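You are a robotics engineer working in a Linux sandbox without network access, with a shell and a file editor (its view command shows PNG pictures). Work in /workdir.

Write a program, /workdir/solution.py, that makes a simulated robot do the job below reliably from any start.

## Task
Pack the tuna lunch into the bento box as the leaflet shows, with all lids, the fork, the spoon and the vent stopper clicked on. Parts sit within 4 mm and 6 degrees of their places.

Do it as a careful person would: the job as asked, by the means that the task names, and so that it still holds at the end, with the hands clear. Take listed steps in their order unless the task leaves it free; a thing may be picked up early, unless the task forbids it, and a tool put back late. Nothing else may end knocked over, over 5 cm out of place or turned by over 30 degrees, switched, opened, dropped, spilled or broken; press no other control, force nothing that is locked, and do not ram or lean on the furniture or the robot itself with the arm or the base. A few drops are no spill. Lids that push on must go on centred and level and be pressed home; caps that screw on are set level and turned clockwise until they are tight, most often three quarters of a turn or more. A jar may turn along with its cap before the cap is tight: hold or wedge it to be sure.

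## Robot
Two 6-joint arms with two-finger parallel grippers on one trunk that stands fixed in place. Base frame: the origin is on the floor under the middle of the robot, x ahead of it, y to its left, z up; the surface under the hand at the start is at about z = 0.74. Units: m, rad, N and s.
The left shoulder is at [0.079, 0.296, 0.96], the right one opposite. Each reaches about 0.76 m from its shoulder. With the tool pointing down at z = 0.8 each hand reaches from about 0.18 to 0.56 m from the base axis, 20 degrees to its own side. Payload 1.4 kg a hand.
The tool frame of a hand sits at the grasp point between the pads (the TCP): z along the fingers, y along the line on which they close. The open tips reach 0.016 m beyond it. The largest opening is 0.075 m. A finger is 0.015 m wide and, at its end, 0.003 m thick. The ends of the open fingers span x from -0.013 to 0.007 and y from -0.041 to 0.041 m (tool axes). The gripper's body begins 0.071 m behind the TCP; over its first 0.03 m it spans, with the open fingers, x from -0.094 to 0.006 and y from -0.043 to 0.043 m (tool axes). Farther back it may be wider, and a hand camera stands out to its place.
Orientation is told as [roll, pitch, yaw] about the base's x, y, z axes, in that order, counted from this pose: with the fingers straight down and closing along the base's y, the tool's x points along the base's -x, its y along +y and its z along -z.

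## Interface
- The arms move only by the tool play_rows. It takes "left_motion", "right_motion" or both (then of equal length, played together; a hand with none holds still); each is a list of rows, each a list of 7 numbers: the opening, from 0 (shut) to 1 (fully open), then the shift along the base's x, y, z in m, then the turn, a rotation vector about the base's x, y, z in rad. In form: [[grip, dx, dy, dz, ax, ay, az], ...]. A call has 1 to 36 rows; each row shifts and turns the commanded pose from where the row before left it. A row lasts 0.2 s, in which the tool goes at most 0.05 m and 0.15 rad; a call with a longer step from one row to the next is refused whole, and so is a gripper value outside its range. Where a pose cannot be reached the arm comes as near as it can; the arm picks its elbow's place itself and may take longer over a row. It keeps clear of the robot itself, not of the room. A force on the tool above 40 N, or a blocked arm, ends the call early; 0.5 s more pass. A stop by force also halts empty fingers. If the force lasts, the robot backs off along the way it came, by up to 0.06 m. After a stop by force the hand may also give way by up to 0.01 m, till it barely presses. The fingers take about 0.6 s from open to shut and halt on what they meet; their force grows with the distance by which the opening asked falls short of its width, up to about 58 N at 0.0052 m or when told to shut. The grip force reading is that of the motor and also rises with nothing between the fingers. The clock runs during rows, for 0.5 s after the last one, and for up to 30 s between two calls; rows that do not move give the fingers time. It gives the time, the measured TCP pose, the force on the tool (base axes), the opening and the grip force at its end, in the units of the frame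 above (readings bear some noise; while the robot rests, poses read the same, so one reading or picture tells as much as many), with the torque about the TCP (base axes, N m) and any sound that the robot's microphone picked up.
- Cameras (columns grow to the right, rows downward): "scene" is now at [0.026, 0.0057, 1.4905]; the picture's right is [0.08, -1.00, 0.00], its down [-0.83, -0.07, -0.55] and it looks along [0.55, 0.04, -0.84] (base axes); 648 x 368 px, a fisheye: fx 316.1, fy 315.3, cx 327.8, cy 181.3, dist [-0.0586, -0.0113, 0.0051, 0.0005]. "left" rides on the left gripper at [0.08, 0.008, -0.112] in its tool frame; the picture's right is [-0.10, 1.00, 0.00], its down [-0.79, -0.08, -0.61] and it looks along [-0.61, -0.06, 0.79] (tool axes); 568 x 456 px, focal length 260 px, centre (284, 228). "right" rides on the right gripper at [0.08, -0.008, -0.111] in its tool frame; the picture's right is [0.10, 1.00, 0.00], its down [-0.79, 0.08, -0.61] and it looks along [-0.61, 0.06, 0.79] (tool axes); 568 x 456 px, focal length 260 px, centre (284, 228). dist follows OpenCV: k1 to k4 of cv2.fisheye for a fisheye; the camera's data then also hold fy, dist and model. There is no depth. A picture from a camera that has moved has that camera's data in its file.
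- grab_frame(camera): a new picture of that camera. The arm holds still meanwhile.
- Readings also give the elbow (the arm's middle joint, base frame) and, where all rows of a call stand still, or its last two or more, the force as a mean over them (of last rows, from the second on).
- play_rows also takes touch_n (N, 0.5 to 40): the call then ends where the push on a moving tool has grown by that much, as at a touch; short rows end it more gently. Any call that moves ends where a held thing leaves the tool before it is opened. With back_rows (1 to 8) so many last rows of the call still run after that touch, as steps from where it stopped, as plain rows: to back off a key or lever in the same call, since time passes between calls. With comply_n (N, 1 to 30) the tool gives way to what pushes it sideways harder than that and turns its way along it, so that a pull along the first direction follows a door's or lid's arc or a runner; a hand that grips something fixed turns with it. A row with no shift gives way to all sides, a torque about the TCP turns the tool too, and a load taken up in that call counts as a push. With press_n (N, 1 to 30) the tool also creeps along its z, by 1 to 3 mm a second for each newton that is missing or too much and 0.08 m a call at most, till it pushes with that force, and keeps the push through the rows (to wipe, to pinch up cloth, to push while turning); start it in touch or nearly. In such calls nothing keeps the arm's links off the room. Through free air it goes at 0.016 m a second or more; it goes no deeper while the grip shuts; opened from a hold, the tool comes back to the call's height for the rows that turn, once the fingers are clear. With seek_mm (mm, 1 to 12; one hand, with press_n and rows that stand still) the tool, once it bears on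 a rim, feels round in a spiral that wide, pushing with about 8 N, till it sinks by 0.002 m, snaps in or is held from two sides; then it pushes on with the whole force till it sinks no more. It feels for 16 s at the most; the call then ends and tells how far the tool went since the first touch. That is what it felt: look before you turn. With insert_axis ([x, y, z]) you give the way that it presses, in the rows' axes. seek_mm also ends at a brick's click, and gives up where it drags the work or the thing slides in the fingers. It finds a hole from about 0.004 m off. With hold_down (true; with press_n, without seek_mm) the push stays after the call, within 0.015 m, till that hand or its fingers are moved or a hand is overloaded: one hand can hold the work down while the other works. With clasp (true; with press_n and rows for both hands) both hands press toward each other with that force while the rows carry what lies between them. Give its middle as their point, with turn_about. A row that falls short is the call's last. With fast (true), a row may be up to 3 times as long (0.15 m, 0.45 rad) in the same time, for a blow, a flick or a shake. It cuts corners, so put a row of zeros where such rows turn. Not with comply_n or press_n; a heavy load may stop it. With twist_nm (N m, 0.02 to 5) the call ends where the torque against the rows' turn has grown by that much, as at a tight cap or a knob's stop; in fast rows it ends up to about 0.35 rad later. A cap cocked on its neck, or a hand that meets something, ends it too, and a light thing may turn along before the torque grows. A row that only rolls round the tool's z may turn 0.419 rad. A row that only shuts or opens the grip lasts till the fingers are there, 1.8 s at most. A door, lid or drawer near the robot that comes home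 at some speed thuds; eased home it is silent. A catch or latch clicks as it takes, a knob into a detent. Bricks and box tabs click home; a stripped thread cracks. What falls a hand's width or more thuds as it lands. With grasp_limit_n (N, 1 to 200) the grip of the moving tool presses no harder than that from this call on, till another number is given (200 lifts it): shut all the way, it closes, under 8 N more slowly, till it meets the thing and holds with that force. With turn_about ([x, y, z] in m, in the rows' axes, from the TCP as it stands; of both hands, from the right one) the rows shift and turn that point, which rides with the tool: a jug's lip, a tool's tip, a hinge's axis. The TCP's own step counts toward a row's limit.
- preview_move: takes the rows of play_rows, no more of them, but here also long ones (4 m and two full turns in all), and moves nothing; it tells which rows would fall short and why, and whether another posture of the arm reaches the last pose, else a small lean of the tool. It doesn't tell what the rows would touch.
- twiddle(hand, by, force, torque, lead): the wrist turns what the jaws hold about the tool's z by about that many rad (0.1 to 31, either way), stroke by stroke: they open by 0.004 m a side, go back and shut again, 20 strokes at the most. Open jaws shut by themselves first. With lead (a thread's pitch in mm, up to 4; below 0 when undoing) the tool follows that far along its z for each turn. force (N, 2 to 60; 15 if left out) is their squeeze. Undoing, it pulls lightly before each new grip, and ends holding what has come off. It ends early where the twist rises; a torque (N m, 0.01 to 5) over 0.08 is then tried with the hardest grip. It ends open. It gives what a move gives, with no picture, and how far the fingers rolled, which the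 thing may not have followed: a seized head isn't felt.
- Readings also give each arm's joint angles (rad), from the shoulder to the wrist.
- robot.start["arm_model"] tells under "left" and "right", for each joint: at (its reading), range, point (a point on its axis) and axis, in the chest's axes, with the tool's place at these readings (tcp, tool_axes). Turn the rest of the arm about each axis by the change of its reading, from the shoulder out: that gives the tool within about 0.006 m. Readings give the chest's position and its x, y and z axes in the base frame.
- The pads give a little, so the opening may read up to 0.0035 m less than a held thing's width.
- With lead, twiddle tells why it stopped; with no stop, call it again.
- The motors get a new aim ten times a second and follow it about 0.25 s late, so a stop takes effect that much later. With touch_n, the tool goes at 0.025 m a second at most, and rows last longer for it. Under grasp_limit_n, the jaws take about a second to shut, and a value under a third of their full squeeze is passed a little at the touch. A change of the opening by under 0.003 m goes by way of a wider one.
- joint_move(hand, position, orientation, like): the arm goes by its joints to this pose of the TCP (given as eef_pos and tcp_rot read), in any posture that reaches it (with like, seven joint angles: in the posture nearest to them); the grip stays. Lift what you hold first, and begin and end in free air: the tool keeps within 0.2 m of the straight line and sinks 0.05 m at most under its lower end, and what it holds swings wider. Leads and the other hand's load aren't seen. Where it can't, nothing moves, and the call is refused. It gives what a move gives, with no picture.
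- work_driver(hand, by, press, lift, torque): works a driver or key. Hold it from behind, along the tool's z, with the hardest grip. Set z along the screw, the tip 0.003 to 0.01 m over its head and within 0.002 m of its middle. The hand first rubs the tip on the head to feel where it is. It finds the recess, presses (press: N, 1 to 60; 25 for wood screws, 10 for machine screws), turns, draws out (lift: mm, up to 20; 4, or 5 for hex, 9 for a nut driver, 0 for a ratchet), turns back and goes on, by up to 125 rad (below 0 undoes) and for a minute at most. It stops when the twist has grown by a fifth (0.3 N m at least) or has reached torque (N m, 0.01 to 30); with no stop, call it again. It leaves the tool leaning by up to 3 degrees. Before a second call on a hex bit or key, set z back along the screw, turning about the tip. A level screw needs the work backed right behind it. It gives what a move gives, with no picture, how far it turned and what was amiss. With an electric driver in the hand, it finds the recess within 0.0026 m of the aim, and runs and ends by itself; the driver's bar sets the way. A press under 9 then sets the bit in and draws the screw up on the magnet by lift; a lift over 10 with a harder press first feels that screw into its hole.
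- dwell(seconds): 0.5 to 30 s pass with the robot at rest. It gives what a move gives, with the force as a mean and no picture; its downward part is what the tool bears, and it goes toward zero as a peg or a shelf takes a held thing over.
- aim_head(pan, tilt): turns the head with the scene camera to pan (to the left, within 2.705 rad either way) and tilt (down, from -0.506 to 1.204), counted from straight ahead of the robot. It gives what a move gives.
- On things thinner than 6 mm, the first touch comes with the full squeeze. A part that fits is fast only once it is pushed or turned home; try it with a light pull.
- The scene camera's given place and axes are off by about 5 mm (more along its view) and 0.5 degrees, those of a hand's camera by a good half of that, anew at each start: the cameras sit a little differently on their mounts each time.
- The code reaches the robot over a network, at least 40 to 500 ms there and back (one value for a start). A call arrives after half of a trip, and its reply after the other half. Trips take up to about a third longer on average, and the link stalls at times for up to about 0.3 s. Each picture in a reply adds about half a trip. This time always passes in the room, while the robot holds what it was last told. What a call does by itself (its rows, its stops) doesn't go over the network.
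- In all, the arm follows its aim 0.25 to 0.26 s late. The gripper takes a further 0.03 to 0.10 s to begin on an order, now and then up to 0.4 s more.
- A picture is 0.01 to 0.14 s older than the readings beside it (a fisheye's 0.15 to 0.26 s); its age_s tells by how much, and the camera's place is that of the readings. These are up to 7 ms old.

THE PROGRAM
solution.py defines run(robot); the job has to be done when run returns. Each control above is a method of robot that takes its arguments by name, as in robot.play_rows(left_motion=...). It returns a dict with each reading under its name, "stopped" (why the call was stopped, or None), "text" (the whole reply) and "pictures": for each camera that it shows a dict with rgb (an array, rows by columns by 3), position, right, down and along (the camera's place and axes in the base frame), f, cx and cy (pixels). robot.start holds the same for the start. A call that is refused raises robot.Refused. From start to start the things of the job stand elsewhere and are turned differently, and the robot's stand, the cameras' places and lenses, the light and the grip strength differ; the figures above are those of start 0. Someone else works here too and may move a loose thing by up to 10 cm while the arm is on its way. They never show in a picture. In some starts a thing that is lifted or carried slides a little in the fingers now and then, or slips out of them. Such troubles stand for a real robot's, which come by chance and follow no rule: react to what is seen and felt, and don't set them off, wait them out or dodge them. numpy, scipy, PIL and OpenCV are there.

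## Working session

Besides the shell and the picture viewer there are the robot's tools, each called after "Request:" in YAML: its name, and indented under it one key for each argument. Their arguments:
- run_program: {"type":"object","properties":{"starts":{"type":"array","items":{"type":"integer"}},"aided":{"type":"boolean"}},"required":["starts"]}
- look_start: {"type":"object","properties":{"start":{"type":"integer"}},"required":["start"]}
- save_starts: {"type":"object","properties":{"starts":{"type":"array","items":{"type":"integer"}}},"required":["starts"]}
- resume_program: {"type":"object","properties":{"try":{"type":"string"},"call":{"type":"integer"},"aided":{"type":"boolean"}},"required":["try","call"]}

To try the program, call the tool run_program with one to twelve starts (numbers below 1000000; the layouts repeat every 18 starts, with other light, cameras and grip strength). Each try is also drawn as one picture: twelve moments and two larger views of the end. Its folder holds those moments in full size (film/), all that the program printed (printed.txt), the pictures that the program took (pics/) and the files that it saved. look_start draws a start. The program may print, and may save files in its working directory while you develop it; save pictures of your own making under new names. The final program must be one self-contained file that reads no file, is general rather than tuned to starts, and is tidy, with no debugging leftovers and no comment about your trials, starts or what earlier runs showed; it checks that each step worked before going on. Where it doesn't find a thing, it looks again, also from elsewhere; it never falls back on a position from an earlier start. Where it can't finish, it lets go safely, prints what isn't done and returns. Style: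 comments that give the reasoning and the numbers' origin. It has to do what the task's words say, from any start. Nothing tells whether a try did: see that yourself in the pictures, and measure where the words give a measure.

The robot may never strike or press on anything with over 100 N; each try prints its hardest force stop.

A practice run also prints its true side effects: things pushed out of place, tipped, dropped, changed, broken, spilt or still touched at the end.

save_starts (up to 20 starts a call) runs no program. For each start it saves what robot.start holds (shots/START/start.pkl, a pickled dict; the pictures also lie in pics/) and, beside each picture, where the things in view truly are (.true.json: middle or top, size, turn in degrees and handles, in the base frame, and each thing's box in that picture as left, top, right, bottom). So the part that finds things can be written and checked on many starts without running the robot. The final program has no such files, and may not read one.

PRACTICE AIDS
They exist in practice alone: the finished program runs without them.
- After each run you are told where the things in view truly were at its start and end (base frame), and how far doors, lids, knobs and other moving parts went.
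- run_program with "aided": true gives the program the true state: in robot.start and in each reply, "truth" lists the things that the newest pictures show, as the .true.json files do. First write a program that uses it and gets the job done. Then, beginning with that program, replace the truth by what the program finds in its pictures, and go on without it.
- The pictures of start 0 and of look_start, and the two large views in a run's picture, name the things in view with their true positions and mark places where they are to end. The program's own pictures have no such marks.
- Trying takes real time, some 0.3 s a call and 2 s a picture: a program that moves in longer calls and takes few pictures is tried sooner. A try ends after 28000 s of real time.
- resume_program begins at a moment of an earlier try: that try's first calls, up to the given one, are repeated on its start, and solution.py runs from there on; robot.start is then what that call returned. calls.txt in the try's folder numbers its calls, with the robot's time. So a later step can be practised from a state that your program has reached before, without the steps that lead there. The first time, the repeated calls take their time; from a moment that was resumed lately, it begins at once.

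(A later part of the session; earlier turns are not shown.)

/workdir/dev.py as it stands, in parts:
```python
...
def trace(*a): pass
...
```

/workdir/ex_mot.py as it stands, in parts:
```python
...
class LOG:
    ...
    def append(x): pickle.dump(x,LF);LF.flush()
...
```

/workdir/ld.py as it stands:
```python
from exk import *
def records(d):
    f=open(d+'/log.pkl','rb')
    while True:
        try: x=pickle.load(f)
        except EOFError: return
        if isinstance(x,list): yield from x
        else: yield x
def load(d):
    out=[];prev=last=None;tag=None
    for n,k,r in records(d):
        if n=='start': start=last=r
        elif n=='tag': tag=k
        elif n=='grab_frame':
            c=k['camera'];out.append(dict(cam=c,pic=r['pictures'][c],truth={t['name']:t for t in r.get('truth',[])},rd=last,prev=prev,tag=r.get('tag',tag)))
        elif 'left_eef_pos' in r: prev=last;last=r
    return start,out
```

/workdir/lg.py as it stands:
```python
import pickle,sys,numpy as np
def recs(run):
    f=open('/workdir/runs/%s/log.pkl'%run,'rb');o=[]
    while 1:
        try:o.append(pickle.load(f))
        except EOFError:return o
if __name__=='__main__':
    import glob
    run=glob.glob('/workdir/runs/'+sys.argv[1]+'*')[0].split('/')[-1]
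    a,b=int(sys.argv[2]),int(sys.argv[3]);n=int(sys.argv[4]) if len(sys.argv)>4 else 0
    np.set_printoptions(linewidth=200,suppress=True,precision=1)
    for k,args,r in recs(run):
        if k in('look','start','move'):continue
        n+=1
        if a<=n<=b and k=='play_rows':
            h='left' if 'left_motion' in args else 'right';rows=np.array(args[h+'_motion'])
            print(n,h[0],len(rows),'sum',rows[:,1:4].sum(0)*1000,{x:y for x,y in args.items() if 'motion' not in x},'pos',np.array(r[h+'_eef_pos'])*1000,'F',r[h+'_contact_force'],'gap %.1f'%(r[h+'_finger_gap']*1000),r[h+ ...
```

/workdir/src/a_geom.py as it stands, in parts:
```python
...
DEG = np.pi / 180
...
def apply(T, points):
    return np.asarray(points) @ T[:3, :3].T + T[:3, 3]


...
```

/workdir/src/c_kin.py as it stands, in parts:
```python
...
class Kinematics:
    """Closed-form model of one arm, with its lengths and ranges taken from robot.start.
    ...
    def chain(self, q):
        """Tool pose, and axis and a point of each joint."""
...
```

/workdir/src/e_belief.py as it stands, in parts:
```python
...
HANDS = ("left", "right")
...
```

```bash
cd /workdir; cat > tr.sh <<'E'
#!/bin/bash
# tr.sh RUN from to [all]
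f=$(ls -d /workdir/runs/$1*|head -1)/trace.txt
if [ "$4" = all ]; then P='^$'; else P='^[0-9]+ (track|identify|again|search|calibrate|look .*\) $)'; fi
awk -v a=${2:-0} -v b=${3:-99999} '!($1+0>0) || ($1>=a && $1<=b)' $f | grep -Ev "$P" | sed -E 's/ +/ /g;s/\[ /[/g;s/ \]/]/g;s/\.0+ / /g;s/\. / /g;s/\.\]/]/g;s/.foot_top_z.: //;s/ age 0//' | cut -c1-${W:-150}
E
chmod +x tr.sh; ./tr.sh 009_start4 0 290 | grep -v "creep"
```

```text
17 ===== long divider sim 53 real 67 cpu 8
17 route long divider 1.118 ((left 0 15 [375 327 799] 21 0) (left 1 15 [320 96 797] 8 0.000))
20 route long divider 0.001 ((left 0 0 [362 333 795] 21 0) (left 1 0 [321 97 787] 8 0.000))
26 at grasp [0.5 0.3 0.2 -0 -0.1 -0.1]
27 gap long divider 0.002 <[-0.5 0.2 42.7] [180 -0 -0.2]>
27 route long divider 0.001 ((left 1 0 [320 97 786] 8 0.000))
29 aimed True [0.7 0.8 78.1 0.4 -0.1 -0.2]
33 probe 59.102 [0.1 -0.1 54 0.2 0.1 -0] [-500 -1000 800]
36 probe 46 [0.6 0.1 43.1 -0.2 -0.2 -0] [-300 1300 800]
37 down 28.060 [-0.5 0.3 30.8 -0 -0.1 0.1] [0 -0.3 0.4]
38 down 15.799 [-0.7 -0 17.6 0.1 0.1 0.1] [-200 400 1100]
39 down 2.571 [-0.5 -0.4 3.2 -0 -0 0.2] [-1.1 0.5 1.6]
40 down -2 [-0.8 0.3 0.7 0.1 -0 0.2] [-0.3 -0.6 2.1]
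43 seated long divider [-1 0.3 0.7 -0.1 -0 0]
43 truth long divider [-1.8 -15.2 30] yaw -180 {'tilt': 0, [0.744, 0.796]} box (0.331 0.085 0.771) -162.000
43 ===== short divider sim 99 real 116 cpu 11
43 route short divider 0.018 ((left 0 0 [507 480 789] 21 0) (left 1 0 [307 42 787] 8 0.000))
45 route short divider 0.022 ((left 0 0 [498 488 792] 21 0) (left 1 0 [307 42 787] 8 0.000))
51 at grasp [0.6 1.6 1.3 0 -0.2 -0.1]
52 gap short divider 0.002 <[1.4 -0.2 44.6] [179.9 0 180]>
52 route short divider 0.002 ((left 1 0 [307 40 787] 8 0.000))
54 aimed True [-1.5 0.7 77.5 -0.2 0.3 0.6]
58 probe 59.079 [-0.4 -0.1 54.4 0.1 -0.1 -0.1] [0.2 -0.6 0.1]
61 probe 46 [1.5 0.1 41.8 0.1 -0 0.1] [-0.1 -0.5 1.6]
62 down 26.834 [-0.3 1 26 -0 0.1 0.1] [-0.4 -0.8 1.3]
63 down 10.952 [-0.4 1 11 0 0.1 0.2] [600 600 800]
64 down -2 [0.7 0.5 0.2 0.1 -0 0] [3.5 -3 2.9]
67 seated short divider [0.7 -0.1 0.1 0.3 -0.2 -0]
67 truth short divider [29.8 36.6 30] yaw -90 {'tilt': 0, [0.744, 0.796]} box (0.331 0.085 0.771) -162.000
67 ===== ice pack sim 139 real 153 cpu 13
67 route ice pack 0.969 ((right 0 10 [491 -165 769] 72 0) (right 1 10 [379 66 767] 59 0.006))
70 route ice pack 0.981 ((right 0 10 [487 -153 771] 72 0) (right 1 10 [379 65 767] 59 0.006))
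76 at grasp [-1.7 -0.7 -0.3 -0.2 0.3 -0.1]
77 gap ice pack 0.054 <[1.5 0.3 24] [-180 -9.9 179.9]>
77 route ice pack 0.638 ((right 1 10 [378 65 767] 59 0.011))
79 aimed True [4.1 -3.1 76.4 -0 2.1 -0.2]
81 aimed True [1 0.7 32.9 0.5 1.6 -0.3]
85 probe 22.500 [-0.2 -0.7 19.4 -0 0.1 0] [-10.5 -11.8 0.3]
86 down 9.250 [0.4 -0.7 9.7 0.1 -0 0] [0.8 0.6 -0.3]
89 seated ice pack [0.9 0.4 0.2 0 0 -0.2]
89 truth ice pack [-47.7 37.6 12] yaw 0 {'tilt': 0, [0.744, 0.76]} box (0.331 0.085 0.771) -162.000
89 ===== tub sim 181 real 197 cpu 17
89 route tub 0.040 ((right 0 10 [401 -203 774] 72 0) (right 1 10 [379 65 787] 59 0))
91 route tub 0.040 ((right 0 10 [388 -190 779] 72 0) (right 1 10 [379 66 787] 59 0))
97 at grasp [0.2 0.6 0.1 -0 -0.3 0]
98 gap tub 0.054 <[2.1 -0.3 27.5] [-179.7 -9.8 -179.5]>
98 route tub 0.019 ((right 1 10 [378 66 786] 59 0))
100 aimed True [1 1.9 58.7 0.3 -0.2 0.2]
102 aimed True [0.7 0.9 18 0.1 0 0.2]
106 probe 6.500 [0.8 0.1 2.5 -0 0 0.1] [1.1 0.9 0.4]
107 down -2 [0.1 -0.4 1.5 -0.1 0.2 0.1] [-0.2 0.4 -0.1]
110 seated tub [-0.1 -0.8 2.2 -0.3 0.2 0.1]
110 truth tub [-48 36.6 36] yaw 0 {'tilt': 0, [0.76, 0.792]} box (0.331 0.085 0.771) -162.000
110 ===== tub lid sim 215 real 230 cpu 19
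110 route tub lid 1.012 ((right 0 20 [399 -351 764] 67 0) (right 1 20 [387 69 804] 64 0))
112 route tub lid 0.325 ((right 0 10 [389 -334 767] 75 0) (right 1 10 [378 66 804] 64 0))
118 at grasp [0.3 -0.1 -0.1 -0.1 -0.1 0.2]
119 gap tub lid 0.059 <[0.7 0 17.8] [180 -9.9 -180]>
119 route tub lid 0.145 ((right 1 10 [377 66 803] 64 0))
121 aimed True [-0.6 2.7 37.6 0.2 0.5 0.3]
123 aimed True [-1.5 0.7 19.1 -0.1 -0 0.2]
127 probe 8 [-0.8 -0.5 2.1 0.2 0.1 0.4] [2.8 3.9 0.6]
130 seated tub lid [-0.7 -1 2.3 0.3 0.5 0.5]
130 truth tub lid [-48.7 37.9 51] yaw 0 {'tilt': 0, [0.786, 0.796]} box (0.331 0.085 0.771) -162.000
130 press tub lid left 0.709 <[380.3 65.4 812.9] [180 0 150]>
139 pushed 4 0 [1.4 -0.3 -1 -0 -0.2 0.1] [-1.3 1.3 4.2]
140 pushed 8 0 [1.2 -0.7 -2 0 -0.3 -0] [2.4 -1.5 8]
141 pushed 12 0 [0.7 -0.9 -2.7 -0 -0.4 -0.1] [-0.3 2.5 10.9]
142 pushed 16 0 [0.9 -0.2 -3.2 0.1 -0.3 -0.1] [0 -0.1 14.7]
143 reply left heard: snap
143 pushed 20 1 [0.9 0.3 -4.9 0.3 -0.3 -0.1] [0.4 -1.4 17.5]
144 unloaded [0.8 -0.3 -1.2 0 -0.4 -0] [0.9 0.4 -0.9]
147 pressed tub lid [-0.3 -0.4 0.2 0.2 0.2 0.5]
147 truth tub lid [-48 36.6 50] yaw 0 {'tilt': 0, [0.785, 0.795]} box (0.331 0.085 0.771) -162.000
147 ===== mayonnaise pot sim 282 real 289 cpu 23
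147 route mayonnaise pot 0.243 ((right 0 30 [531 -380 780] 57 0) (right 1 30 [384 151 778] 44 0))
150 route mayonnaise pot 0.244 ((right 0 30 [533 -379 781] 57 0) (right 1 30 [384 151 778] 44 0))
156 at grasp [-1.6 -0.8 -0.7 0 0.5 0.1]
157 gap mayonnaise pot 0.039 <[10.7 0.6 31.4] [179.9 -29.6 180]>
157 route mayonnaise pot 0.154 ((right 1 30 [384 151 775] 44 0))
159 aimed True [2.1 2.3 79.2 0.6 -0.4 -0]
161 aimed True [-1.3 -0.6 19.2 0.1 -0.7 -0]
163 probe 10 [-1.8 -0.1 9.6 -0.3 0.3 -0] [4.2 3.6 0.8]
165 aimed True [0.1 2.1 18.6 0.3 -0.1 -0]
168 probe 10 [0.3 1.1 2.6 -0 0 -0] [2.5 3.2 -0.5]
169 down -2 [-0.5 -0.1 1.7 -0.1 0.1 -0] [-3.9 -2.9 0]
172 seated mayonnaise pot [-0.5 0 1.8 0.1 0.2 0]
172 truth mayonnaise pot [-79 -49 24] yaw -87 {'tilt': 0, [0.744, 0.784]} box (0.331 0.085 0.771) -162.000
172 ===== celery pot sim 328 real 327 cpu 25
172 route celery pot 0.111 ((right 0 10 [282 -331 783] 57 0) (right 1 10 [308 132 779] 44 0))
178 at grasp [0.2 -0.2 0.2 -0 -0.2 0.1]
179 gap celery pot 0.039 <[4.2 1.4 33.8] [-170.1 -2.3 104.7]>
179 route celery pot 0.185 ((right 1 10 [308 132 777] 44 0))
181 aimed True [-5.7 2.6 81.3 0.2 0.5 -0]
183 aimed True [2.1 2.9 18 -0 -0.5 0]
186 probe 10 [-0.4 -1 8 -0.1 0.1 0] [-4.6 -8.4 0.9]
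188 aimed True [0.1 -0.1 21.5 -0 -0.3 0]
192 probe 10 [-1.2 -0.2 6 -0.2 0.1 0] [300 600 800]
193 down -2 [-0.8 -0.3 1.1 -0.2 0.1 0] [-0.4 -2.2 2.1]
196 seated celery pot [-1.3 -0.3 1.9 -0.5 0.1 -0]
196 truth celery pot [-1.2 -49 24] yaw 53 {'tilt': 0, [0.744, 0.784]} box (0.331 0.085 0.771) -162.000
196 ===== onion pot sim 373 real 387 cpu 28
196 route onion pot 0.454 ((left 0 20 [262 -149 781] 57 0) (left 1 20 [232 114 779] 44 0))
200 route onion pot 0.455 ((left 0 20 [266 -153 784] 57 0) (left 1 20 [232 114 779] 44 0))
206 at grasp [-0.4 0.9 -0.3 -0.2 -0 -0]
207 gap onion pot 0.039 <[6.1 1.9 32.3] [-159.9 0.3 90.1]>
207 route onion pot 0.537 ((left 1 20 [232 115 775] 44 0))
209 aimed True [4.6 -4.4 74 -1.3 -0.6 -0]
211 aimed True [-0.3 -1.1 24.4 -0.1 -0.1 -0]
215 probe 10 [-0.4 0.5 7 0.3 0.3 -0] [-0.4 -0.3 1.2]
216 down -2 [-0.3 0.2 2.2 0 0.1 -0] [-0.4 0.9 5.9]
219 seated onion pot [-0.5 -0.1 1.6 -0.3 0.2 0]
219 truth onion pot [77.8 -48.4 24] yaw -148 {'tilt': 0, [0.744, 0.784]} box (0.331 0.085 0.771) -162.000
219 ===== mayonnaise pot lid sim 418 real 434 cpu 30
219 route mayonnaise pot lid 0.330 ((right 0 20 [355 -439 763] 64 0) (right 1 20 [380 152 795] 50 0))
222 route mayonnaise pot lid 0.292 ((right 0 20 [359 -438 759] 64 0) (right 1 20 [380 152 795] 50 0))
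228 at grasp [0.9 -0.8 0.4 0 -0.2 -0.1]
229 gap mayonnaise pot lid 0.044 <[4.1 -0.5 18.1] [-160 -0.3 89.6]>
229 route mayonnaise pot lid 0.212 ((right 1 20 [380 154 795] 50 0))
231 look right pic 51 (mayonnaise pot mayonnaise pot lid) MISSING
231 aimed False [-0.4 -2.2 47.7 -0.3 -0.3 0]
233 aimed True [-3.5 1.4 14.5 0.3 -0.4 -0]
235 probe 8 [-2 0.1 4.5 -0 0.2 -0] [1.6 1.1 1]
238 look right pic 53 (mayonnaise pot mayonnaise pot lid) MISSING
238 seated mayonnaise pot lid [-1.9 -0.1 4.3 0.1 0.2 -0]
238 truth mayonnaise pot lid [-79 -49 43] yaw -47 {'tilt': 0, [0.778, 0.788]} box (0.331 0.085 0.771) -162.000
238 press mayonnaise pot lid left 0.578 <[380.3 158.9 808.3] [180 0 165]>
247 reply left heard: snap
247 pushed 4 1 [0.6 -0 -3.6 -0.1 -0.3 -0.2] [-0.3 0.1 2.2]
248 unloaded [1.1 -0.4 -3.2 -0 -0.2 -0.2] [-1.4 0.4 0.3]
251 pressed mayonnaise pot lid [-1.4 -1 2.3 0.4 -0.4 -0]
251 truth mayonnaise pot lid [-79 -49 42] yaw -47 {'tilt': 0, [0.777, 0.787]} box (0.331 0.085 0.771) -162.000
251 ===== celery pot lid sim 490 real 498 cpu 34
251 route celery pot lid 0.346 ((right 0 10 [261 -250 767] 64 0) (right 1 10 [309 132 795] 50 0))
258 at grasp [-0.1 1.2 -0.2 0.2 -0.1 0.4]
259 gap celery pot lid 0.045 <[2.5 -0.5 18.1] [170.1 -2.5 -104.3]>
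259 route celery pot lid 0.119 ((right 1 10 [309 133 795] 50 0))
261 aimed True [-2.7 -1.6 44.6 -0.4 -0.2 -0]
263 aimed True [0.2 3.2 16.8 -0.2 -0.7 -0]
266 probe 8 [1.7 1.2 1.3 0.2 -0.1 0] [1 1.1 0.7]
269 seated celery pot lid [2.1 1 1.4 0.2 -0 0]
269 truth celery pot lid [0.7 -49.6 43] yaw 50 {'tilt': 0, [0.778, 0.788]} box (0.331 0.085 0.771) -162.000
269 press celery pot lid left 0.414 <[306.5 133.9 804.6] [180 0 150]>
278 reply left heard: snap
278 pushed 4 1 [0.9 -0.3 -0.9 0 -0.1 -0] [-0.2 -0.3 2.5]
279 unloaded [0.8 -0.4 -0.8 0.3 -0.2 -0.2] [-1.7 0.1 0.5]
282 look left pic 61 (celery pot celery pot lid) MISSING
282 pressed celery pot lid [2 -0 0.4 0.3 -0.1 0]
282 truth celery pot lid [-0.3 -49.3 42] yaw 50 {'tilt': 0, [0.777, 0.787]} box (0.331 0.085 0.771) -162.000
282 ===== onion pot lid sim 552 real 552 cpu 38
282 route onion pot lid 0.704 ((right 0 10 [496 -294 767] 64 0) (right 1 10 [233 107 795] 50 0))
289 at grasp [1.2 0.3 1.9 0 -0.3 0.2]
290 gap onion pot lid 0.045 <[2.5 -0.9 20.2] [-177.6 -9.9 165]>
290 route onion pot lid 0.649 ((right 1 10 [233 108 797] 50 0))
```

```bash
cd /workdir; ./tr.sh 009_start4 291 | grep -v "creep"
```

```text
292 look right pic 63 (onion pot onion pot lid) MISSING
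292 aimed False [4 -1.8 47.1 0.3 -0.1 -0]
294 look right pic 64 (onion pot onion pot lid) MISSING
294 aimed False [0.9 -1.4 20.7 0.3 -0 -0]
298 probe 8 [-0.4 0.4 5.6 0.1 -0.1 -0] [0.9 0.3 0.7]
301 look right pic 65 (onion pot onion pot lid) MISSING
301 seated onion pot lid [-0.8 -0.3 3.5 -0.2 -0.2 0]
301 truth onion pot lid [78.5 -49.7 43] yaw 27 {'tilt': 0, [0.778, 0.788]} box (0.331 0.085 0.771) -162.000
301 press onion pot lid left 0.462 <[232.4 109.8 806.1] [180 -10 135]>
309 reply left heard: snap
310 pushed 4 0 [-0.7 -0.1 -1.3 0.2 -0 0] [-0.2 0.9 4.1]
311 pushed 8 0 [-0.3 -0.4 -2.3 0.2 -0 0] [-0.8 1.3 6.9]
312 pushed 12 0 [0.1 -0.1 -2.8 0.1 -0.1 0] [0.1 -0.4 10.7]
313 pushed 16 0 [0.7 -0.1 -3.2 0.2 -0.2 0] [-1.3 0.6 15.4]
314 pushed 20 0 [1 -0 -3.5 0.2 -0.2 -0] [-1.5 -1.2 17.9]
315 pushed 24 0 [1.1 -0.1 -3.9 0.5 -0.1 -0.1] [-0.4 1 21.8]
316 pushed 28 0 [1.5 0.4 -4.4 0.4 -0.2 -0.2] [-0.2 -0.2 26.3]
317 pushed 32 0 [1.5 0.6 -4.7 0.6 -0.2 -0.2] [-2 0.4 29.2]
318 pushed 36 0 [1.7 1 -5.2 0.4 -0.3 -0.2] [-2.2 -0.8 32.8]
319 unloaded [-0.1 1.1 -1.5 0.4 0.2 -0] [1.5 -1 4.9]
322 look left pic 67 (onion pot onion pot lid) MISSING
322 pressed onion pot lid [-0.5 1.3 1.3 -0.1 -0.2 0]
322 truth onion pot lid [77.2 -50.3 42] yaw 26 {'tilt': 0, [0.777, 0.787]} box (0.331 0.085 0.771) -162.000
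322 ===== crackers sim 626 real 624 cpu 41
322 route crackers 0.394 ((right 0 20 [446 -433 784] 68 0) (right 1 20 [261 24 782] 55 0))
329 at grasp [1.9 -0 1.8 0 0.1 0.1]
330 gap crackers 0.050 <[8.3 -1 38.3] [-160.3 0.1 90.1]>
330 route crackers 0.278 ((right 1 20 [261 23 782] 55 0))
333 aimed True [0.1 2 80.1 0.6 -0.3 0.3]
335 aimed True [-1.1 0.3 21.3 0.3 -0.3 -0.3]
339 probe 10 [1 0.2 5.4 0.1 -0.3 0.2] [-800 100 900]
340 down -2 [-0.4 0 1.6 0.1 -0.1 0.2] [-0.6 -0.4 3.6]
343 seated crackers [-1 -0.1 2 0.2 -0.4 0.3]
343 truth crackers [76.9 36 26] yaw 90 {'tilt': 0, [0.744, 0.788]} box (0.331 0.085 0.771) -162.000
343 ===== lid sim 669 real 659 cpu 43
343 route lid 0.643 ((left 0 10 [322 496 784] 32 0) (left 1 10 [320 88 833] 19 0))
346 route lid 0.302 ((left 0 0 [310 507 790] 32 0) (left 1 0 [322 88 832] 19 0))
352 at grasp [0.7 0.6 2.8 0.1 -0.2 0.1]
353 gap lid 0.013 <[0.2 -0.4 39.2] [-179.9 0.1 -0]>
353 route lid 0.001 ((left 1 0 [323 88 833] 19 0))
355 look left pic 74 (box lid) MISSING
355 aimed False [-3.1 -2.3 26.8 -0.4 -0 0.1]
359 probe 8 [-0 1 7.2 0.2 0.2 -0] [-0.3 0.2 1.7]
362 look left pic 75 (box lid) MISSING
362 seated lid [-0.2 0.6 5.2 1.7 0.1 0]
362 truth lid [-0.6 -1.9 76] yaw 0 {'tilt': 2, [0.796, 0.837]} box (0.331 0.085 0.771) -162.000
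362 press lid left 0.538 <[322.4 89.4 849.9] [180 0 150]>
370 pushed 4 0 [0.4 -0.5 -0.8 -0.1 -0 -0.1] [-0.2 -0.4 4.5]
371 pushed 8 0 [0.4 -0.4 -1.2 -0.1 -0.2 -0.1] [1.5 -1.5 9.3]
372 pushed 12 0 [0.2 -0.8 -1.9 -0 -0.1 -0.1] [0.8 -0.4 12]
373 pushed 16 0 [0.4 -0.1 -3.1 0 0 -0] [-0.4 0.9 14.2]
374 pushed 20 0 [0.6 0.2 -3.5 0.2 -0 0.2] [2.1 -0.7 18.8]
375 pushed 24 0 [0.3 0.2 -4.1 0.3 -0.1 0.1] [-0.2 0.6 22.3]
376 pushed 28 0 [-1 1.9 -5.8 0.5 0.2 0] [1.5 -1.5 26.5]
377 pushed 32 0 [-1 2.3 -6.6 0.6 0.2 0] [1 -2 28.8]
378 pushed 36 0 [-1.9 2.9 -10 0.9 0.6 0] [0.6 -0.7 31.6]
379 unloaded [0.2 -0.6 -1.1 -0.2 -0.4 0] [1.7 0.2 5.9]
382 look left pic 77 (box lid) MISSING
382 pressed lid [-0.4 0.3 5.3 1.7 0.1 0.1]
382 truth lid [-0.6 -1.9 76] yaw 0 {'tilt': 2, [0.796, 0.837]} box (0.331 0.085 0.771) -162.000
382 ===== spoon sim 730 real 716 cpu 46
382 route spoon inf None
382 TROUBLE spoon no way was found to take it to its place
382 route spoon inf None
384 route spoon inf None
384 TROUBLE spoon no way was found to take it to its place
384 route spoon inf None
386 route spoon inf None
386 TROUBLE spoon no way was found to take it to its place
386 ===== fork sim 770 real 803 cpu 88
386 route fork inf None
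386 TROUBLE fork no way was found to take it to its place
386 route fork inf None
388 route fork inf None
388 TROUBLE fork no way was found to take it to its place
388 route fork inf None
390 route fork 1.744 ((left 0 30 [276 283 767] 30 0) (left 1 30 [320 146 831] 17 0))
395 at grasp [0.8 0.5 0.4 -0.1 -0.2 0.1]
396 gap fork 0.011 <[-21.5 -0.5 9.1] [180 29.8 -179.8]>
396 route fork 1.097 ((left 1 30 [319 146 831] 17 0))
398 aimed True [-2.6 -1.9 28.5 0.2 0.2 0.6]
400 aimed True [1.6 -1.1 18.1 -0.1 -0.4 0.2]
404 probe 7.500 [0.2 1.5 3.5 0.2 0.1 -0] [-100 -800 900]
407 seated fork [0.4 0.1 3 0.1 0.1 0.4]
407 truth fork [-0.8 -57.6 78] yaw 0 {'tilt': 2, [0.814, 0.823]} box (0.331 0.085 0.771) -162.000
407 press fork left 0.440 <[324.8 149.3 839.8] [180 0 150]>
415 reply left heard: snap
415 pushed 4 1 [0.4 0.7 -3.1 0 -0.1 0] [-2.5 1.8 3.3]
416 unloaded [0.3 0.5 -2.8 0 -0.1 0] [-1.7 1.2 1.5]
419 pressed fork [-0 0.4 0.5 -0.2 0.2 0.3]
419 truth fork [-0.8 -57.6 77] yaw 0 {'tilt': 2, [0.813, 0.821]} box (0.331 0.085 0.771) -162.000
419 ===== stopper sim 842 real 939 cpu 102
419 route stopper 0.642 ((left 0 0 [573 435 770] 34 0) (left 1 0 [227 59 830] 21 0))
421 route stopper 0.642 ((left 0 0 [578 436 765] 34 0) (left 1 0 [227 59 830] 21 0))
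427 at grasp [2.3 1.1 3.2 0.2 -0.6 -0]
428 gap stopper 0.015 <[-0.1 0.4 23.9] [179.8 0 -45.1]>
428 route stopper 0.414 ((left 1 0 [226 59 829] 21 0))
429 reply left stopped in row 7 (left hand): the held thing left the tool; the commanded pose is now the measured one
429 TROUBLE stopper it slipped out of the fingers
430 truth stopper [-349.7 -254.4 8] yaw -11 {'tilt': 0, [0.74, 0.757]} age 427 box (0.331 0.085 0.771) -162.000
433 route stopper 0.578 ((left 0 0 [566 414 770] 34 0) (left 1 0 [227 59 830] 21 0))
435 route stopper 4.639 ((left 0 100 [565 437 764] 34 0) (left 2 100 [235 199 760] 34 0) (left 2 70 [238 210 759] 34 0) (left 1 70 [229 70 824] 21 0))
441 at grasp [2.3 0.1 3 0.1 -0.6 0.3]
442 gap stopper 0.013 <[15.4 2.8 12.9] [-54.1 -71 55.5]>
442 route stopper 3.712 ((left 2 101 [277 267 773] 34 0) (left 2 60 [283 275 768] 34 0) (left 1 60 [229 69 826] 21 0))
448 route stopper 0.558 ((left 0 0 [278 254 783] 34 0) (left 1 0 [227 59 830] 21 0))
450 route stopper 0.573 ((left 0 0 [279 262 783] 34 0) (left 1 0 [227 59 830] 21 0))
452 route stopper 0.565 ((left 0 0 [281 265 772] 34 0) (left 1 0 [227 59 830] 21 0))
458 at grasp [-0.5 -0.8 0.2 0 -0.2 -0.1]
459 gap stopper 0.019 <[-0.2 0.4 23.7] [179.8 -0.1 120.2]>
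459 TROUBLE stopper the fingers didn't close on it properly
460 route stopper 0.578 ((left 0 0 [281 265 772] 34 0) (left 1 0 [227 59 830] 21 0))
462 route stopper 4.132 ((left 0 90 [293 267 767] 34 0) (left 2 90 [257 222 760] 34 0) (left 2 70 [259 231 759] 34 0) (left 1 70 [229 70 824] 21 0))
464 route stopper 1.343 ((left 0 60 [299 278 769] 34 0) (left 1 60 [229 69 826] 21 0))
470 at grasp [-0 0.1 0.2 0.1 -0.3 0.1]
471 gap stopper 0.015 <[14.1 2.9 18.6] [-178.9 -60.1 179]>
471 route stopper 0.280 ((left 1 60 [229 68 826] 21 0))
474 aimed True [-1 4.6 23.8 1.9 0.9 0]
478 probe 5 [-7.3 7.3 5.3 1.9 1.4 0] [1.2 1.2 1.5]
481 seated stopper [-6.7 7 5.4 1.8 1.5 0]
481 truth stopper [93.9 4.2 79] yaw -152 {'tilt': 2, [0.81, 0.827]} box (0.331 0.085 0.771) -162.000
481 press stopper left 0.439 <[235.2 56.1 843.2] [180 0 135]>
489 pushed 4 0 [0.6 0.2 -0.6 -0 -0.1 0] [1.3 -2 5.3]
490 pushed 8 0 [0.9 0.5 -1.6 0.2 -0.1 0] [0.3 -0.3 10.3]
491 pushed 12 0 [0.6 1 -1.9 0.2 -0.1 -0.1] [-0.1 0 12.3]
492 pushed 16 0 [0.8 1.4 -2.6 0.3 -0.1 0.1] [-1.8 0.8 13.3]
493 pushed 20 0 [0.8 1.7 -3 0.4 -0.1 -0.3] [0.5 -0.6 17.3]
494 pushed 24 0 [1.3 2.4 -3.8 0.7 -0.3 -0.2] [-2 1.2 20.7]
495 pushed 28 0 [1.4 2.7 -4.2 0.8 -0.4 -0.4] [-1.2 1.6 25.5]
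496 pushed 32 0 [0.9 3.9 -5.5 1.4 -0.1 -0.5] [-0.4 1.6 27.3]
497 pushed 36 0 [0.2 6.3 -8.5 2.1 -0 -0.4] [-1 -1.1 31]
498 unloaded [1.7 2.2 -1.1 0.8 -0.4 -0.5] [2.7 -3.5 8.7]
501 pressed stopper [-7.5 6.5 3.9 1.9 1.3 0]
501 truth stopper [92.3 2.6 79] yaw -153 {'tilt': 2, [0.81, 0.827]} box (0.331 0.085 0.771) -162.000
502 END sim 1033 real 1348 cpu 136
```

```bash
cd /workdir; echo 3; ./tr.sh 009_start3 43 | grep -Ev "creep|pushed [0-9]+ 0|route" | cut -c1-120 | awk '$1<75 || ($1>105 && $1<135) || $1>150' | head -150
```

```text
3
43 down 13.546 [-0.7 0 13.3 -0.2 0.1 0] [800 -200 1100]
44 down -1.715 [-0 0.2 2.2 -0.2 0.1 -0.1] [0.6 0.5 2.7]
47 seated long divider [-0 0.3 2.4 -0.8 0.1 -0.1]
47 truth long divider [-0.4 -9 30] yaw 0 {'tilt': 0, [0.744, 0.796]} box (0.431 0.053 0.771) -94.000
47 ===== short divider sim 101 real 120 cpu 11
55 at grasp [0.8 0.8 1.8 0.1 -0.3 0.1]
56 gap short divider 0.002 <[9.5 1.5 45] [-179.6 -15.2 -179.9]>
57 reply left stopped in row 23 (left hand): the held thing left the tool; the commanded pose is now the measured one
57 TROUBLE short divider it slipped out of the fingers
58 truth short divider [24.2 -1.3 47] yaw 134 {'tilt': 113, [0.744, 0.829]} box (0.431 0.053 0.771) -94.000
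63 look left pic 17 (short divider) MISSING
65 look left pic 18 (short divider) MISSING
65 TROUBLE short divider it isn't where it seemed to be
69 look right pic 20 (short divider) MISSING
71 look right pic 21 (short divider) MISSING
71 TROUBLE short divider it isn't where it seemed to be
71 ===== ice pack sim 170 real 196 cpu 31
111 at grasp [1.1 -0.1 -0.3 0 -0 -0.1]
112 gap tub 0.054 <[8.4 0.8 26.2] [179.9 -30 -180]>
114 aimed True [4 -2 59.2 -1 -0.7 0.1]
116 aimed True [-1.5 1.4 15.5 -0.4 0.5 -0.4]
119 probe 6.500 [-0.2 -0 1.7 0 -0 -0.1] [1.6 0.5 0]
120 down -2 [-0.4 -0.3 1.3 0.1 -0 -0.1] [1.1 0.1 1.4]
123 seated tub [-1.5 0.8 1.8 -0.1 0.6 -0]
123 truth tub [-48.7 37.7 36] yaw 0 {'tilt': 0, [0.76, 0.792]} box (0.433 0.054 0.771) -94.000
123 ===== tub lid sim 244 real 272 cpu 36
131 at grasp [-0.6 -0.1 -0.5 0 0.1 0.1]
132 gap tub lid 0.058 <[3.4 -0.1 18.3] [-179.8 30.1 0.2]>
134 aimed True [-2.6 -3.6 38.6 -0 0.1 -0.4]
151 seated tub lid [2 0.8 4.2 0.1 4.8 -0.2]
151 truth tub lid [-51.7 37.5 53] yaw -180 {'tilt': 4, [0.784, 0.802]} box (0.433 0.054 0.771) -94.000
151 press tub lid left 0.930 <[476.7 105.3 814.4] [180 0 150]>
168 reply left stopped in row 3 (left hand): the arm was blocked (hand on something outside); the commanded pose is now 
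169 unloaded [-2.1 1.9 -0.8 0.3 0.3 0.1] [0.3 -0.4 3.3]
172 pressed tub lid [2.9 0.7 4.8 -0.3 4.7 -0.1]
172 truth tub lid [-52.7 37.4 53] yaw -180 {'tilt': 4, [0.784, 0.802]} box (0.433 0.054 0.771) -94.000
172 ===== mayonnaise pot sim 321 real 340 cpu 40
181 at grasp [2.5 0 -1.5 0 -0.1 -0.1]
182 gap mayonnaise pot 0.039 <[7.5 1.6 33.4] [160 -0.1 -89.9]>
184 aimed True [0.8 -12.2 86.6 -4 2.6 0.1]
186 aimed True [6.2 -6.7 11.5 -1.4 -1 -0]
187 probe 10 [1.3 -2.7 7.6 -0.6 -0.7 -0] [-2.1 -3 1.3]
189 aimed True [5.5 -5.1 13.3 -1.2 -1.4 -0]
191 probe 10 [-1.1 0.4 8 0.1 0.2 -0] [-2 -3.2 -0.3]
193 aimed True [2.4 -1 20.3 -0.1 -0.2 -0]
196 probe 10 [0.9 -0.6 6.3 0.1 0 0] [-2.4 -2.8 -0.6]
197 down -2 [-0.1 0.2 1 0.1 0 0] [5.4 7.6 0.1]
200 seated mayonnaise pot [-0.4 -0.2 1.4 0.7 -0.1 0]
200 truth mayonnaise pot [-78.8 -48.6 24] yaw -39 {'tilt': 0, [0.744, 0.784]} box (0.433 0.054 0.771) -94.000
200 ===== celery pot sim 369 real 398 cpu 43
202 look right pic 48 (celery pot) MISSING
212 at grasp [2.2 -1.6 0.6 0.1 -0 -0]
213 gap celery pot 0.045 <[3.7 2.7 35.4] [171.3 -5.1 -119.5]>
213 TROUBLE celery pot the fingers didn't close on it properly
224 at grasp [1.4 -0.6 -0.8 0 0.1 0.1]
225 gap celery pot 0 <[4.5 -1.2 35.4] [-170.4 -2.5 105]>
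225 TROUBLE celery pot the fingers didn't close on it properly
238 at grasp [1.8 0.6 1.2 -0 0.3 0]
239 gap celery pot 0 <[5.6 -0.3 37.4] [-174.9 -8.4 149.9]>
239 TROUBLE celery pot the fingers didn't close on it properly
240 ===== onion pot sim 456 real 474 cpu 48
246 at grasp [0.3 -0.7 0.6 -0.1 -0.1 0.1]
247 gap onion pot 0.039 <[3.7 0.8 34] [-174.9 -8.6 149.7]>
249 aimed True [6.1 -9.2 77.2 -0.2 1 0]
251 aimed True [1.1 -2.4 21.2 -0.1 0.1 -0]
255 probe 10 [-0.1 -0.5 4.8 -0 -0.2 0] [-1.4 -1.2 0.5]
256 down -2 [-0.6 0.4 1.1 -0 -0.2 0] [-0.4 -0.2 2.4]
259 seated onion pot [-0.2 0.4 1.1 0 -0.4 0]
259 truth onion pot [77.5 -47.7 24] yaw 128 {'tilt': 0, [0.744, 0.784]} box (0.433 0.054 0.771) -94.000
259 ===== mayonnaise pot lid sim 488 real 505 cpu 50
266 at grasp [-0.1 -0.6 0.1 0.2 0.2 -0]
267 gap mayonnaise pot lid 0.045 <[3.8 0 18.2] [-160.7 -5.1 104.2]>
269 aimed True [0 -6 48.3 0.4 -0.6 0]
271 aimed True [-0.4 -4.3 15.5 0.6 -0.3 -0]
274 probe 8 [0.1 1.7 4 0.1 0 -0] [400 400 1100]
284 unloaded [-1.3 0 -14.4 0.5 1.6 0.2] [-4.9 1.7 3.9]
287 seated mayonnaise pot lid [5.3 0 -7.8 -0.8 0.4 -0]
287 truth mayonnaise pot lid [-77.2 -43.5 45] yaw -151 {'tilt': 16, [0.772, 0.799]} box (0.433 0.054 0.771) -94.000
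287 press mayonnaise pot lid left 1.461 <[396.9 106.3 796.7] [180 50 75]>
289 look left pic 67 (mayonnaise pot lid) MISSING
304 unloaded [-12.7 1.9 -25.8 5.3 2 -1.8] [-2.7 0.1 2.1]
307 pressed mayonnaise pot lid [4.7 -0.8 -5.6 -0.1 1.5 0]
307 truth mayonnaise pot lid [-48.1 -49.3 27] yaw -98 {'tilt': 90, [0.74, 0.794]} box (0.433 0.069 0.771) -96.000
307 ===== celery pot lid sim 568 real 585 cpu 56
316 at grasp [0.8 -0.8 0.2 -0.1 -0.3 -0.2]
317 gap celery pot lid 0.039 <[-0.3 -0.6 16.7] [179.7 -0.3 104.9]>
317 TROUBLE celery pot lid the fingers didn't close on it properly
330 at grasp [0.9 -0.1 1.3 0 0.1 0.1]
331 gap celery pot lid 0.039 <[0.5 0.4 18.3] [179.8 -0.1 -134.8]>
331 TROUBLE celery pot lid the fingers didn't close on it properly
342 at grasp [0.2 0.1 0.5 0.1 0.2 -0.1]
343 gap celery pot lid 0.039 <[0.3 -0.1 17.9] [179.9 0.2 75]>
343 TROUBLE celery pot lid the fingers didn't close on it properly
344 ===== onion pot lid sim 646 real 646 cpu 60
356 at grasp [0.6 -0.9 -0.7 -0.1 0.2 -0]
357 gap onion pot lid 0.045 <[-1 0.1 17.3] [-179.9 0.2 -60]>
359 aimed True [-4.3 -0.8 50.5 3.4 0.9 0]
361 aimed True [-1.2 1.7 22.6 1.2 0.3 0]
365 probe 8 [-0.1 -0.2 2.1 -0 0.3 -0] [-1.6 -2.3 0.8]
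366 reply right heard: snap
366 pushed 4 1 [0.6 0.1 -0.4 -0.2 -0.1 -0.1] [2.5 2.9 5.5]
367 unloaded [-0.2 0.8 0.5 -0.2 -0 0] [4.8 3.5 1.6]
370 seated onion pot lid [-0.4 0.5 0.7 -0.2 0.1 0]
370 truth onion pot lid [77.5 -48.2 42] yaw 172 {'tilt': 0, [0.777, 0.787]} box (0.433 0.069 0.771) -96.000
370 ===== crackers sim 705 real 696 cpu 67
376 TROUBLE crackers the fingers met something
382 at grasp [0.2 0.2 0.8 0.2 0 -0.2]
383 gap crackers 0.050 <[2.9 0.4 34.2] [-170 0.3 89.9]>
385 aimed True [4.9 -7.4 79.6 0.4 -0.4 0.1]
387 aimed True [-1 -1.8 21.1 0.2 -0.4 -0.2]
391 probe 10 [-0.7 1.1 8.6 0 0.1 -0.1] [0.6 0.9 1.2]
393 aimed True [3.2 -1.3 20.1 -0.4 -0.5 -0.1]
397 probe 10 [-1.7 1.8 9.2 0.5 0.2 0.1] [-4.5 -3.3 -0.1]
399 aimed True [1.6 -3.3 21.9 -0.6 -0.4 0]
403 probe 10 [0.3 2.1 8.1 0.1 0 -0.1] [-13.2 -7.4 1.1]
405 aimed True [1.7 -1.8 18.1 -0.4 -0.3 -0.1]
408 probe 10 [-2.2 2 8.3 0.7 0.4 -0.1] [-2.7 -1.5 1.8]
410 aimed True [2.7 -1.1 23.5 0.3 -0.3 -0.2]
413 probe 10 [1.2 1.7 9.1 0.4 0.2 0.1] [6.7 4.2 1.1]
415 aimed True [0.2 -1.6 17.6 -0.3 -0.3 0.1]
418 probe 10 [-2.6 1.9 8.8 0.4 0.1 0.2] [-8.3 -5 1.3]
420 aimed True [-0.3 -1.9 22.7 -0.3 -0.2 0.2]
424 probe 10 [-0.7 2.2 8.8 0.8 0.5 0.1] [1.4 0 1.5]
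426 aimed True [2.4 -1.9 18.2 -0.6 -0.5 0.1]
426 TROUBLE crackers it won't go in
426 END sim 782 real 854 cpu 70
```

```bash
cd /workdir; echo 6; ./tr.sh 009_start6 66 | cut -c1-150 | head -60; echo 11;  ./tr.sh 009_start11 17 110 | grep -v creep| cut -c1-150
```

```text
6
66 seated short divider [-0.2 0.6 0.9 -0.4 -0.2 -0.4]
66 truth short divider [29.2 37 30] yaw -91 {'tilt': 0, [0.744, 0.796]} box (0.302 0.049 0.771) -69.000
66 ===== ice pack sim 138 real 153 cpu 13
66 route ice pack 0.844 ((right 0 0 [503 -82 765] 72 0) (right 1 0 [322 109 763] 59 0.011))
69 route ice pack 0.911 ((right 0 10 [500 -83 766] 72 0) (right 1 10 [323 108 763] 59 0.011))
75 at grasp [-0.2 0.3 -1.7 0.1 -0 0]
76 gap ice pack 0.054 <[0.7 -0.3 17.4] [179.9 -9.9 -180]>
76 route ice pack 0.935 ((right 1 10 [323 107 760] 59 0.011))
78 aimed True [0.5 -1.6 71.3 -0.3 -0.3 0.4]
80 aimed True [-1.2 1.5 37.7 0.5 0.2 0.1]
81 creep [-0.5 -0.6 30.8 0.1 0.1 -0.1]
82 creep [0.1 0 27.6 -0.1 -0.1 -0.1]
83 creep [0.1 0.1 24.8 0 0.1 -0.1]
84 probe 22.500 [0.3 -0.2 22 -0.2 -0.2 0.2] [-7.6 -10.5 1.3]
86 aimed True [1.3 0.5 29 -0.6 -0.4 0.1]
87 creep [0.2 1.4 27.9 0.1 0.1 -0.2]
88 probe 22.500 [-0.2 -0.3 22.7 0.1 0.1 -0.1] [6.3 11.1 0.4]
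90 aimed True [0.9 -0.3 30.2 -0.3 -0.3 0.1]
91 creep [-0.8 1.5 31.6 0.3 0.4 0]
92 creep [-1.4 2.5 27.4 0.3 0.3 -0.1]
93 probe 22.500 [-2.1 3 23.7 0.3 0.2 0.2] [2.4 2.3 1.8]
95 aimed True [0.8 -0.5 25.5 -0.8 -0.6 0.3]
96 probe 22.500 [-1.5 2.4 23.9 0.4 0.2 -0.1] [1.5 2.2 -0.2]
98 aimed True [-0.9 1.4 35.8 0 -0 0.1]
99 creep [-0.3 1.9 35.2 0.4 0.2 -0]
100 creep [1.8 0.1 27.8 0.3 0.1 -0.1]
101 creep [1.1 1.5 27.7 0.1 0 -0.1]
102 probe 22.500 [1.5 0.9 22.3 0.2 0.2 0.2] [-0.5 -0.1 2.1]
104 aimed True [0.9 0.1 29.3 -0.5 -0.3 0.3]
105 creep [-0.6 1 28.8 0.2 0.2 -0.3]
106 creep [-3.8 3.4 30.4 0.7 0.6 0]
107 probe 22.500 [-2.1 1.1 22.8 0.2 0.1 0.1] [-1.6 -3.7 2.1]
109 aimed True [0.6 -2 26.3 -0.9 -0.7 0.1]
110 creep [-0.6 -0.4 26.6 0.2 0.2 -0]
111 probe 22.500 [-0.2 -0.7 21.6 0.3 0.3 -0] [1.3 2.2 0.2]
113 aimed True [-0.6 2.2 34.7 -0.1 -0 0]
113 TROUBLE ice pack it won't go in
113 END sim 205 real 229 cpu 19
11
17 ===== long divider sim 50 real 65 cpu 8
17 route long divider 0.067 ((left 0 15 [388 399 790] 21 0) (left 1 15 [399 182 788] 8 0.000))
20 route long divider 4.992 ((left 0 15 [324 396 804] 21 0) (left 3 15 [285 -24 954] 20 0) (right 3 30 [320 -153 954] 20 0) (right 1 30 [329 175 797] 
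26 at grasp [-0.8 0.1 -1.2 -0.3 0.5 0]
27 gap long divider 0.002 <[-44 0.5 64.6] [-180 14.8 -0.1]>
27 route long divider 4.229 ((left 3 15 [285 -23 951] 20 0) (right 3 30 [320 -153 954] 20 0) (right 1 30 [330 174 797] 8 0.011))
35 gap long divider 0.002 <[38 -2.3 85.6] [-179.5 -30.2 -0.1]>
39 route long divider 0.924 ((right 1 30 [330 174 798] 8 0.011))
42 aimed True [-3 3.1 74.2 -0.1 0.6 0.2]
46 probe 59.086 [0.7 0.4 55 0.1 -0.1 -0] [-1.6 -4.3 0.1]
49 probe 46 [0.8 -0.4 42.6 0.3 -0.1 -0.1] [0.2 0.9 0.3]
50 down 27.578 [3.3 2 35.4 0.9 -1 -0.3] [-0.8 -5.2 2.9]
53 look right pic 12 (box long divider) MISSING
53 seated long divider [3.3 2.1 35.3 0.9 -1.1 -0.3]
53 truth long divider [2.5 -29.3 29] yaw 178 {'tilt': 86, [0.74, 0.797]} box (0.413 0.187 0.771) 5.000
53 ===== short divider sim 136 real 160 cpu 23
53 route short divider 0.219 ((left 0 30 [535 533 790] 21 0) (left 1 30 [430 240 787] 8 0.000))
57 route short divider 0.218 ((left 0 15 [526 515 792] 21 0) (left 1 15 [429 257 788] 8 0.000))
64 TROUBLE short divider the fingers met something
64 route short divider 0.311 ((left 0 15 [527 553 793] 21 0) (left 1 15 [430 250 788] 8 0.000))
70 at grasp [1.8 1.3 2.4 0 -0.2 0.2]
71 gap short divider 0.002 <[28.2 0.9 36.1] [180 -15 -179.8]>
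71 route short divider 0.175 ((left 1 15 [430 251 785] 8 0.000))
73 aimed True [0.4 0.8 82 -0.1 -0.9 0.6]
75 aimed True [0.7 0.5 72.4 0.1 -0.3 0.3]
79 probe 59.128 [-0 -0.5 54.3 0.2 0 -0.2] [0.1 -0.1 1.3]
82 probe 46 [-0.5 -0.5 41.9 -0.3 0.1 -0.1] [-0.1 -0.8 -0.1]
83 down 26.939 [-0.1 -0.8 32.6 -0 0.1 0] [0.5 -0.7 1.7]
86 seated short divider [0.5 4.7 32.8 1.7 0.1 -6.3]
86 truth short divider [24.8 31 46] yaw -97 {'tilt': 24, [0.744, 0.829]} box (0.412 0.187 0.771) 5.000
86 ===== ice pack sim 192 real 214 cpu 25
86 route ice pack inf None
88 route ice pack inf None
88 TROUBLE ice pack no way was found to take it to its place
88 route ice pack inf None
91 route ice pack inf None
91 TROUBLE ice pack no way was found to take it to its place
91 route ice pack inf None
93 route ice pack inf None
93 TROUBLE ice pack no way was found to take it to its place
93 ===== tub sim 237 real 274 cpu 57
93 route tub inf None
95 route tub inf None
95 TROUBLE tub no way was found to take it to its place
95 route tub inf None
97 route tub inf None
97 TROUBLE tub no way was found to take it to its place
97 route tub inf None
99 route tub inf None
99 TROUBLE tub no way was found to take it to its place
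99 ===== tub lid sim 265 real 310 cpu 77
99 route tub lid 1.014 ((right 0 20 [444 -282 764] 67 0) (right 1 20 [442 -102 793] 64 0))
101 route tub lid 0.148 ((right 0 0 [440 -273 768] 75 0) (right 1 0 [442 -86 792] 64 0))
107 at grasp [1 -0.2 1.1 -0 0.1 0.2]
108 gap tub lid 0.059 <[-0.2 -0.1 17.8] [-179.9 0.2 179.9]>
108 route tub lid 0.146 ((right 1 0 [442 -86 792] 64 0))
110 aimed True [-0.3 2.3 50 -0 -0 0.1]
```

```bash
cd /workdir; cat > t40.py <<'E'
from dev import *
from lg import recs
import sys
for run in ['009_start3','009_start4','009_start6']:
    R=recs(run);st=R[0][2];M=[k for n,k,r in R if n=='move']
    for hand in HANDS:
        K=Kinematics(st,hand);m=[k for k in M if k['hand']==hand];X=[];
        for a,b in zip(m,m[1:]):
            if b['free'] and b['call']-a['call']<3:
                q=b['got'];T,ax,pt=K.chain(q)
                lev=[np.cross(ax,p-pt)[:,2] for p in (apply(T,[-0.03,0,-0.13]),pt[3],pt[2])]
                X.append((b['cmd']-q,q-a['got'],b['cmd']-a['cmd'],lev,q))
        E,D,C,L,Q=map(np.array,zip(*X));print(run,hand,len(E))
        for j in range(6):
            k=(np.abs(D[:,j])>0.12*DEG)
            big=np.abs(D[:,j])>4*DEG
            A=np.c_[np.ones(len(E)),np.sign(D[:,j])*~big,np.sign(D[:,j])*big,L[:,0,j],L[:,1,j]*(j<3),Q[:,j]]
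            x=np.linalg.lstsq(A[k],E[k,j],rcond=1e-4)[0];r=(E[:,j]-A@x)/DEG
            print('  j',j,'n',k.sum(),'coef',x/DEG,'rms small %.2f big %.2f'%(r[k&~big].std(),r[k&big].std()),'raw %.2f'%(E[:,j].std()/DEG))
E
export OMP_NUM_THREADS=1 OPENBLAS_NUM_THREADS=1; python t40.py
```

```text
009_start3 left 42
  j 0 n 25 coef [0.04 0.1  0.11 0.   0.   0.07] rms small 0.16 big 0.14 raw 0.17
  j 1 n 35 coef [-13.07   0.47   0.45  -9.48 -41.96 -11.92] rms small 0.61 big 0.47 raw 1.17
  j 2 n 38 coef [  3.59   0.47   0.63 -31.97  42.14  -1.5 ] rms small 0.60 big 1.25 raw 1.13
  j 3 n 40 coef [ 7.42  0.84  0.53 94.76  0.   -5.1 ] rms small 1.25 big 1.44 raw 1.80
  j 4 n 26 coef [-0.    0.08  0.23 11.01  0.    0.21] rms small 0.15 big 0.18 raw 0.29
  j 5 n 28 coef [  -0.05    0.03    0.2  -153.      0.      0.01] rms small 0.28 big 0.14 raw 0.28
009_start3 right 129
  j 0 n 92 coef [ 1.58  0.3   0.24  0.    0.   -0.99] rms small 0.95 big 1.10 raw 1.05
  j 1 n 114 coef [ -7.83   0.11   0.5  -53.82  26.11  -6.33] rms small 1.32 big 1.53 raw 1.65
  j 2 n 119 coef [ 3.69  0.22  0.3  19.54 -2.91  0.06] rms small 2.17 big 3.23 raw 2.57
  j 3 n 127 coef [ 1.36  0.13  0.23  6.7   0.   -0.88] rms small 1.20 big 1.74 raw 1.42
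  j 4 n 100 coef [  -0.32    0.22    0.11 -194.24    0.      3.76] rms small 0.48 big 0.62 raw 1.51
  j 5 n 96 coef [   1.13    0.26   -0.04 -396.21    0.      0.55] rms small 0.62 big 0.79 raw 0.88
009_start4 left 117
  j 0 n 78 coef [ 0.31  0.18 -0.18  0.    0.    0.25] rms small 0.54 big 0.54 raw 0.54
  j 1 n 107 coef [-2.06  0.4   0.27 -1.74 -6.4  -1.9 ] rms small 0.42 big 0.85 raw 0.71
  j 2 n 108 coef [ -1.71   0.39   0.23  13.68 -21.13  -0.03] rms small 0.96 big 1.77 raw 1.35
  j 3 n 114 coef [  2.56   0.32   0.42 -11.68   0.    -2.03] rms small 1.70 big 1.12 raw 1.70
  j 4 n 76 coef [-0.22  0.12  0.09 10.2   0.    0.51] rms small 0.58 big 0.62 raw 0.57
  j 5 n 91 coef [  0.34   0.23  -0.06 169.48   0.    -0.03] rms small 1.06 big 0.62 raw 0.89
009_start4 right 89
  j 0 n 50 coef [0.01 0.07 0.09 0.   0.   0.03] rms small 0.13 big 0.15 raw 0.15
  j 1 n 85 coef [ 1.22  0.19  0.16 -1.67  6.85  1.07] rms small 0.39 big 0.36 raw 0.43
  j 2 n 86 coef [ 0.29  0.05  0.15  4.69 -5.04 -0.1 ] rms small 0.41 big 0.71 raw 0.56
  j 3 n 88 coef [-0.3   0.11  0.22  7.22  0.    0.05] rms small 0.27 big 0.48 raw 0.43
  j 4 n 52 coef [-0.02  0.16  0.16 12.32  0.    0.19] rms small 0.13 big 0.18 raw 0.23
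  j 5 n 58 coef [-0.01  0.09  0.05  1.12  0.    0.02] rms small 0.17 big 0.14 raw 0.18
009_start6 left 25
  j 0 n 16 coef [0.02 0.01 0.06 0.   0.   0.08] rms small 0.12 big 0.08 raw 0.14
  j 1 n 25 coef [-0.42  0.15  0.14 -4.7   4.35  0.39] rms small 0.17 big 0.09 raw 0.25
  j 2 n 21 coef [ 3.97  0.18  0.05  7.48  6.56 -0.47] rms small 0.26 big 0.21 raw 0.27
  j 3 n 25 coef [ -0.88   0.1    0.16 -14.38   0.     0.72] rms small 0.16 big 0.30 raw 0.28
  j 4 n 14 coef [-0.11  0.14  0.27 -8.29  0.   -2.09] rms small 0.13 big 0.02 raw 0.21
  j 5 n 14 coef [ -0.02   0.03   0.14 163.39   0.     0.14] rms small 0.11 big 0.13 raw 0.20
009_start6 right 27
  j 0 n 13 coef [-0.18  0.08  0.07  0.    0.    0.16] rms small 0.06 big 0.06 raw 0.11
  j 1 n 22 coef [  0.73   0.56   0.32 -21.13  23.64   0.34] rms small 0.23 big 0.21 raw 0.63
  j 2 n 27 coef [ -14.77    0.08    0.01   42.37 -100.85   -0.38] rms small 0.43 big 0.25 raw 0.52
  j 3 n 24 coef [ 2.52  0.02  0.18 27.55  0.   -1.71] rms small 0.30 big 0.00 raw 0.33
  j 4 n 8 coef [ 0.02  0.13  0.26 -2.8   0.    0.59] rms small 0.04 big 0.00 raw 0.15
  j 5 n 15 coef [ 0.18  0.11  0.06 -0.    0.    0.24] rms small 0.11 big 0.20 raw 0.22
```

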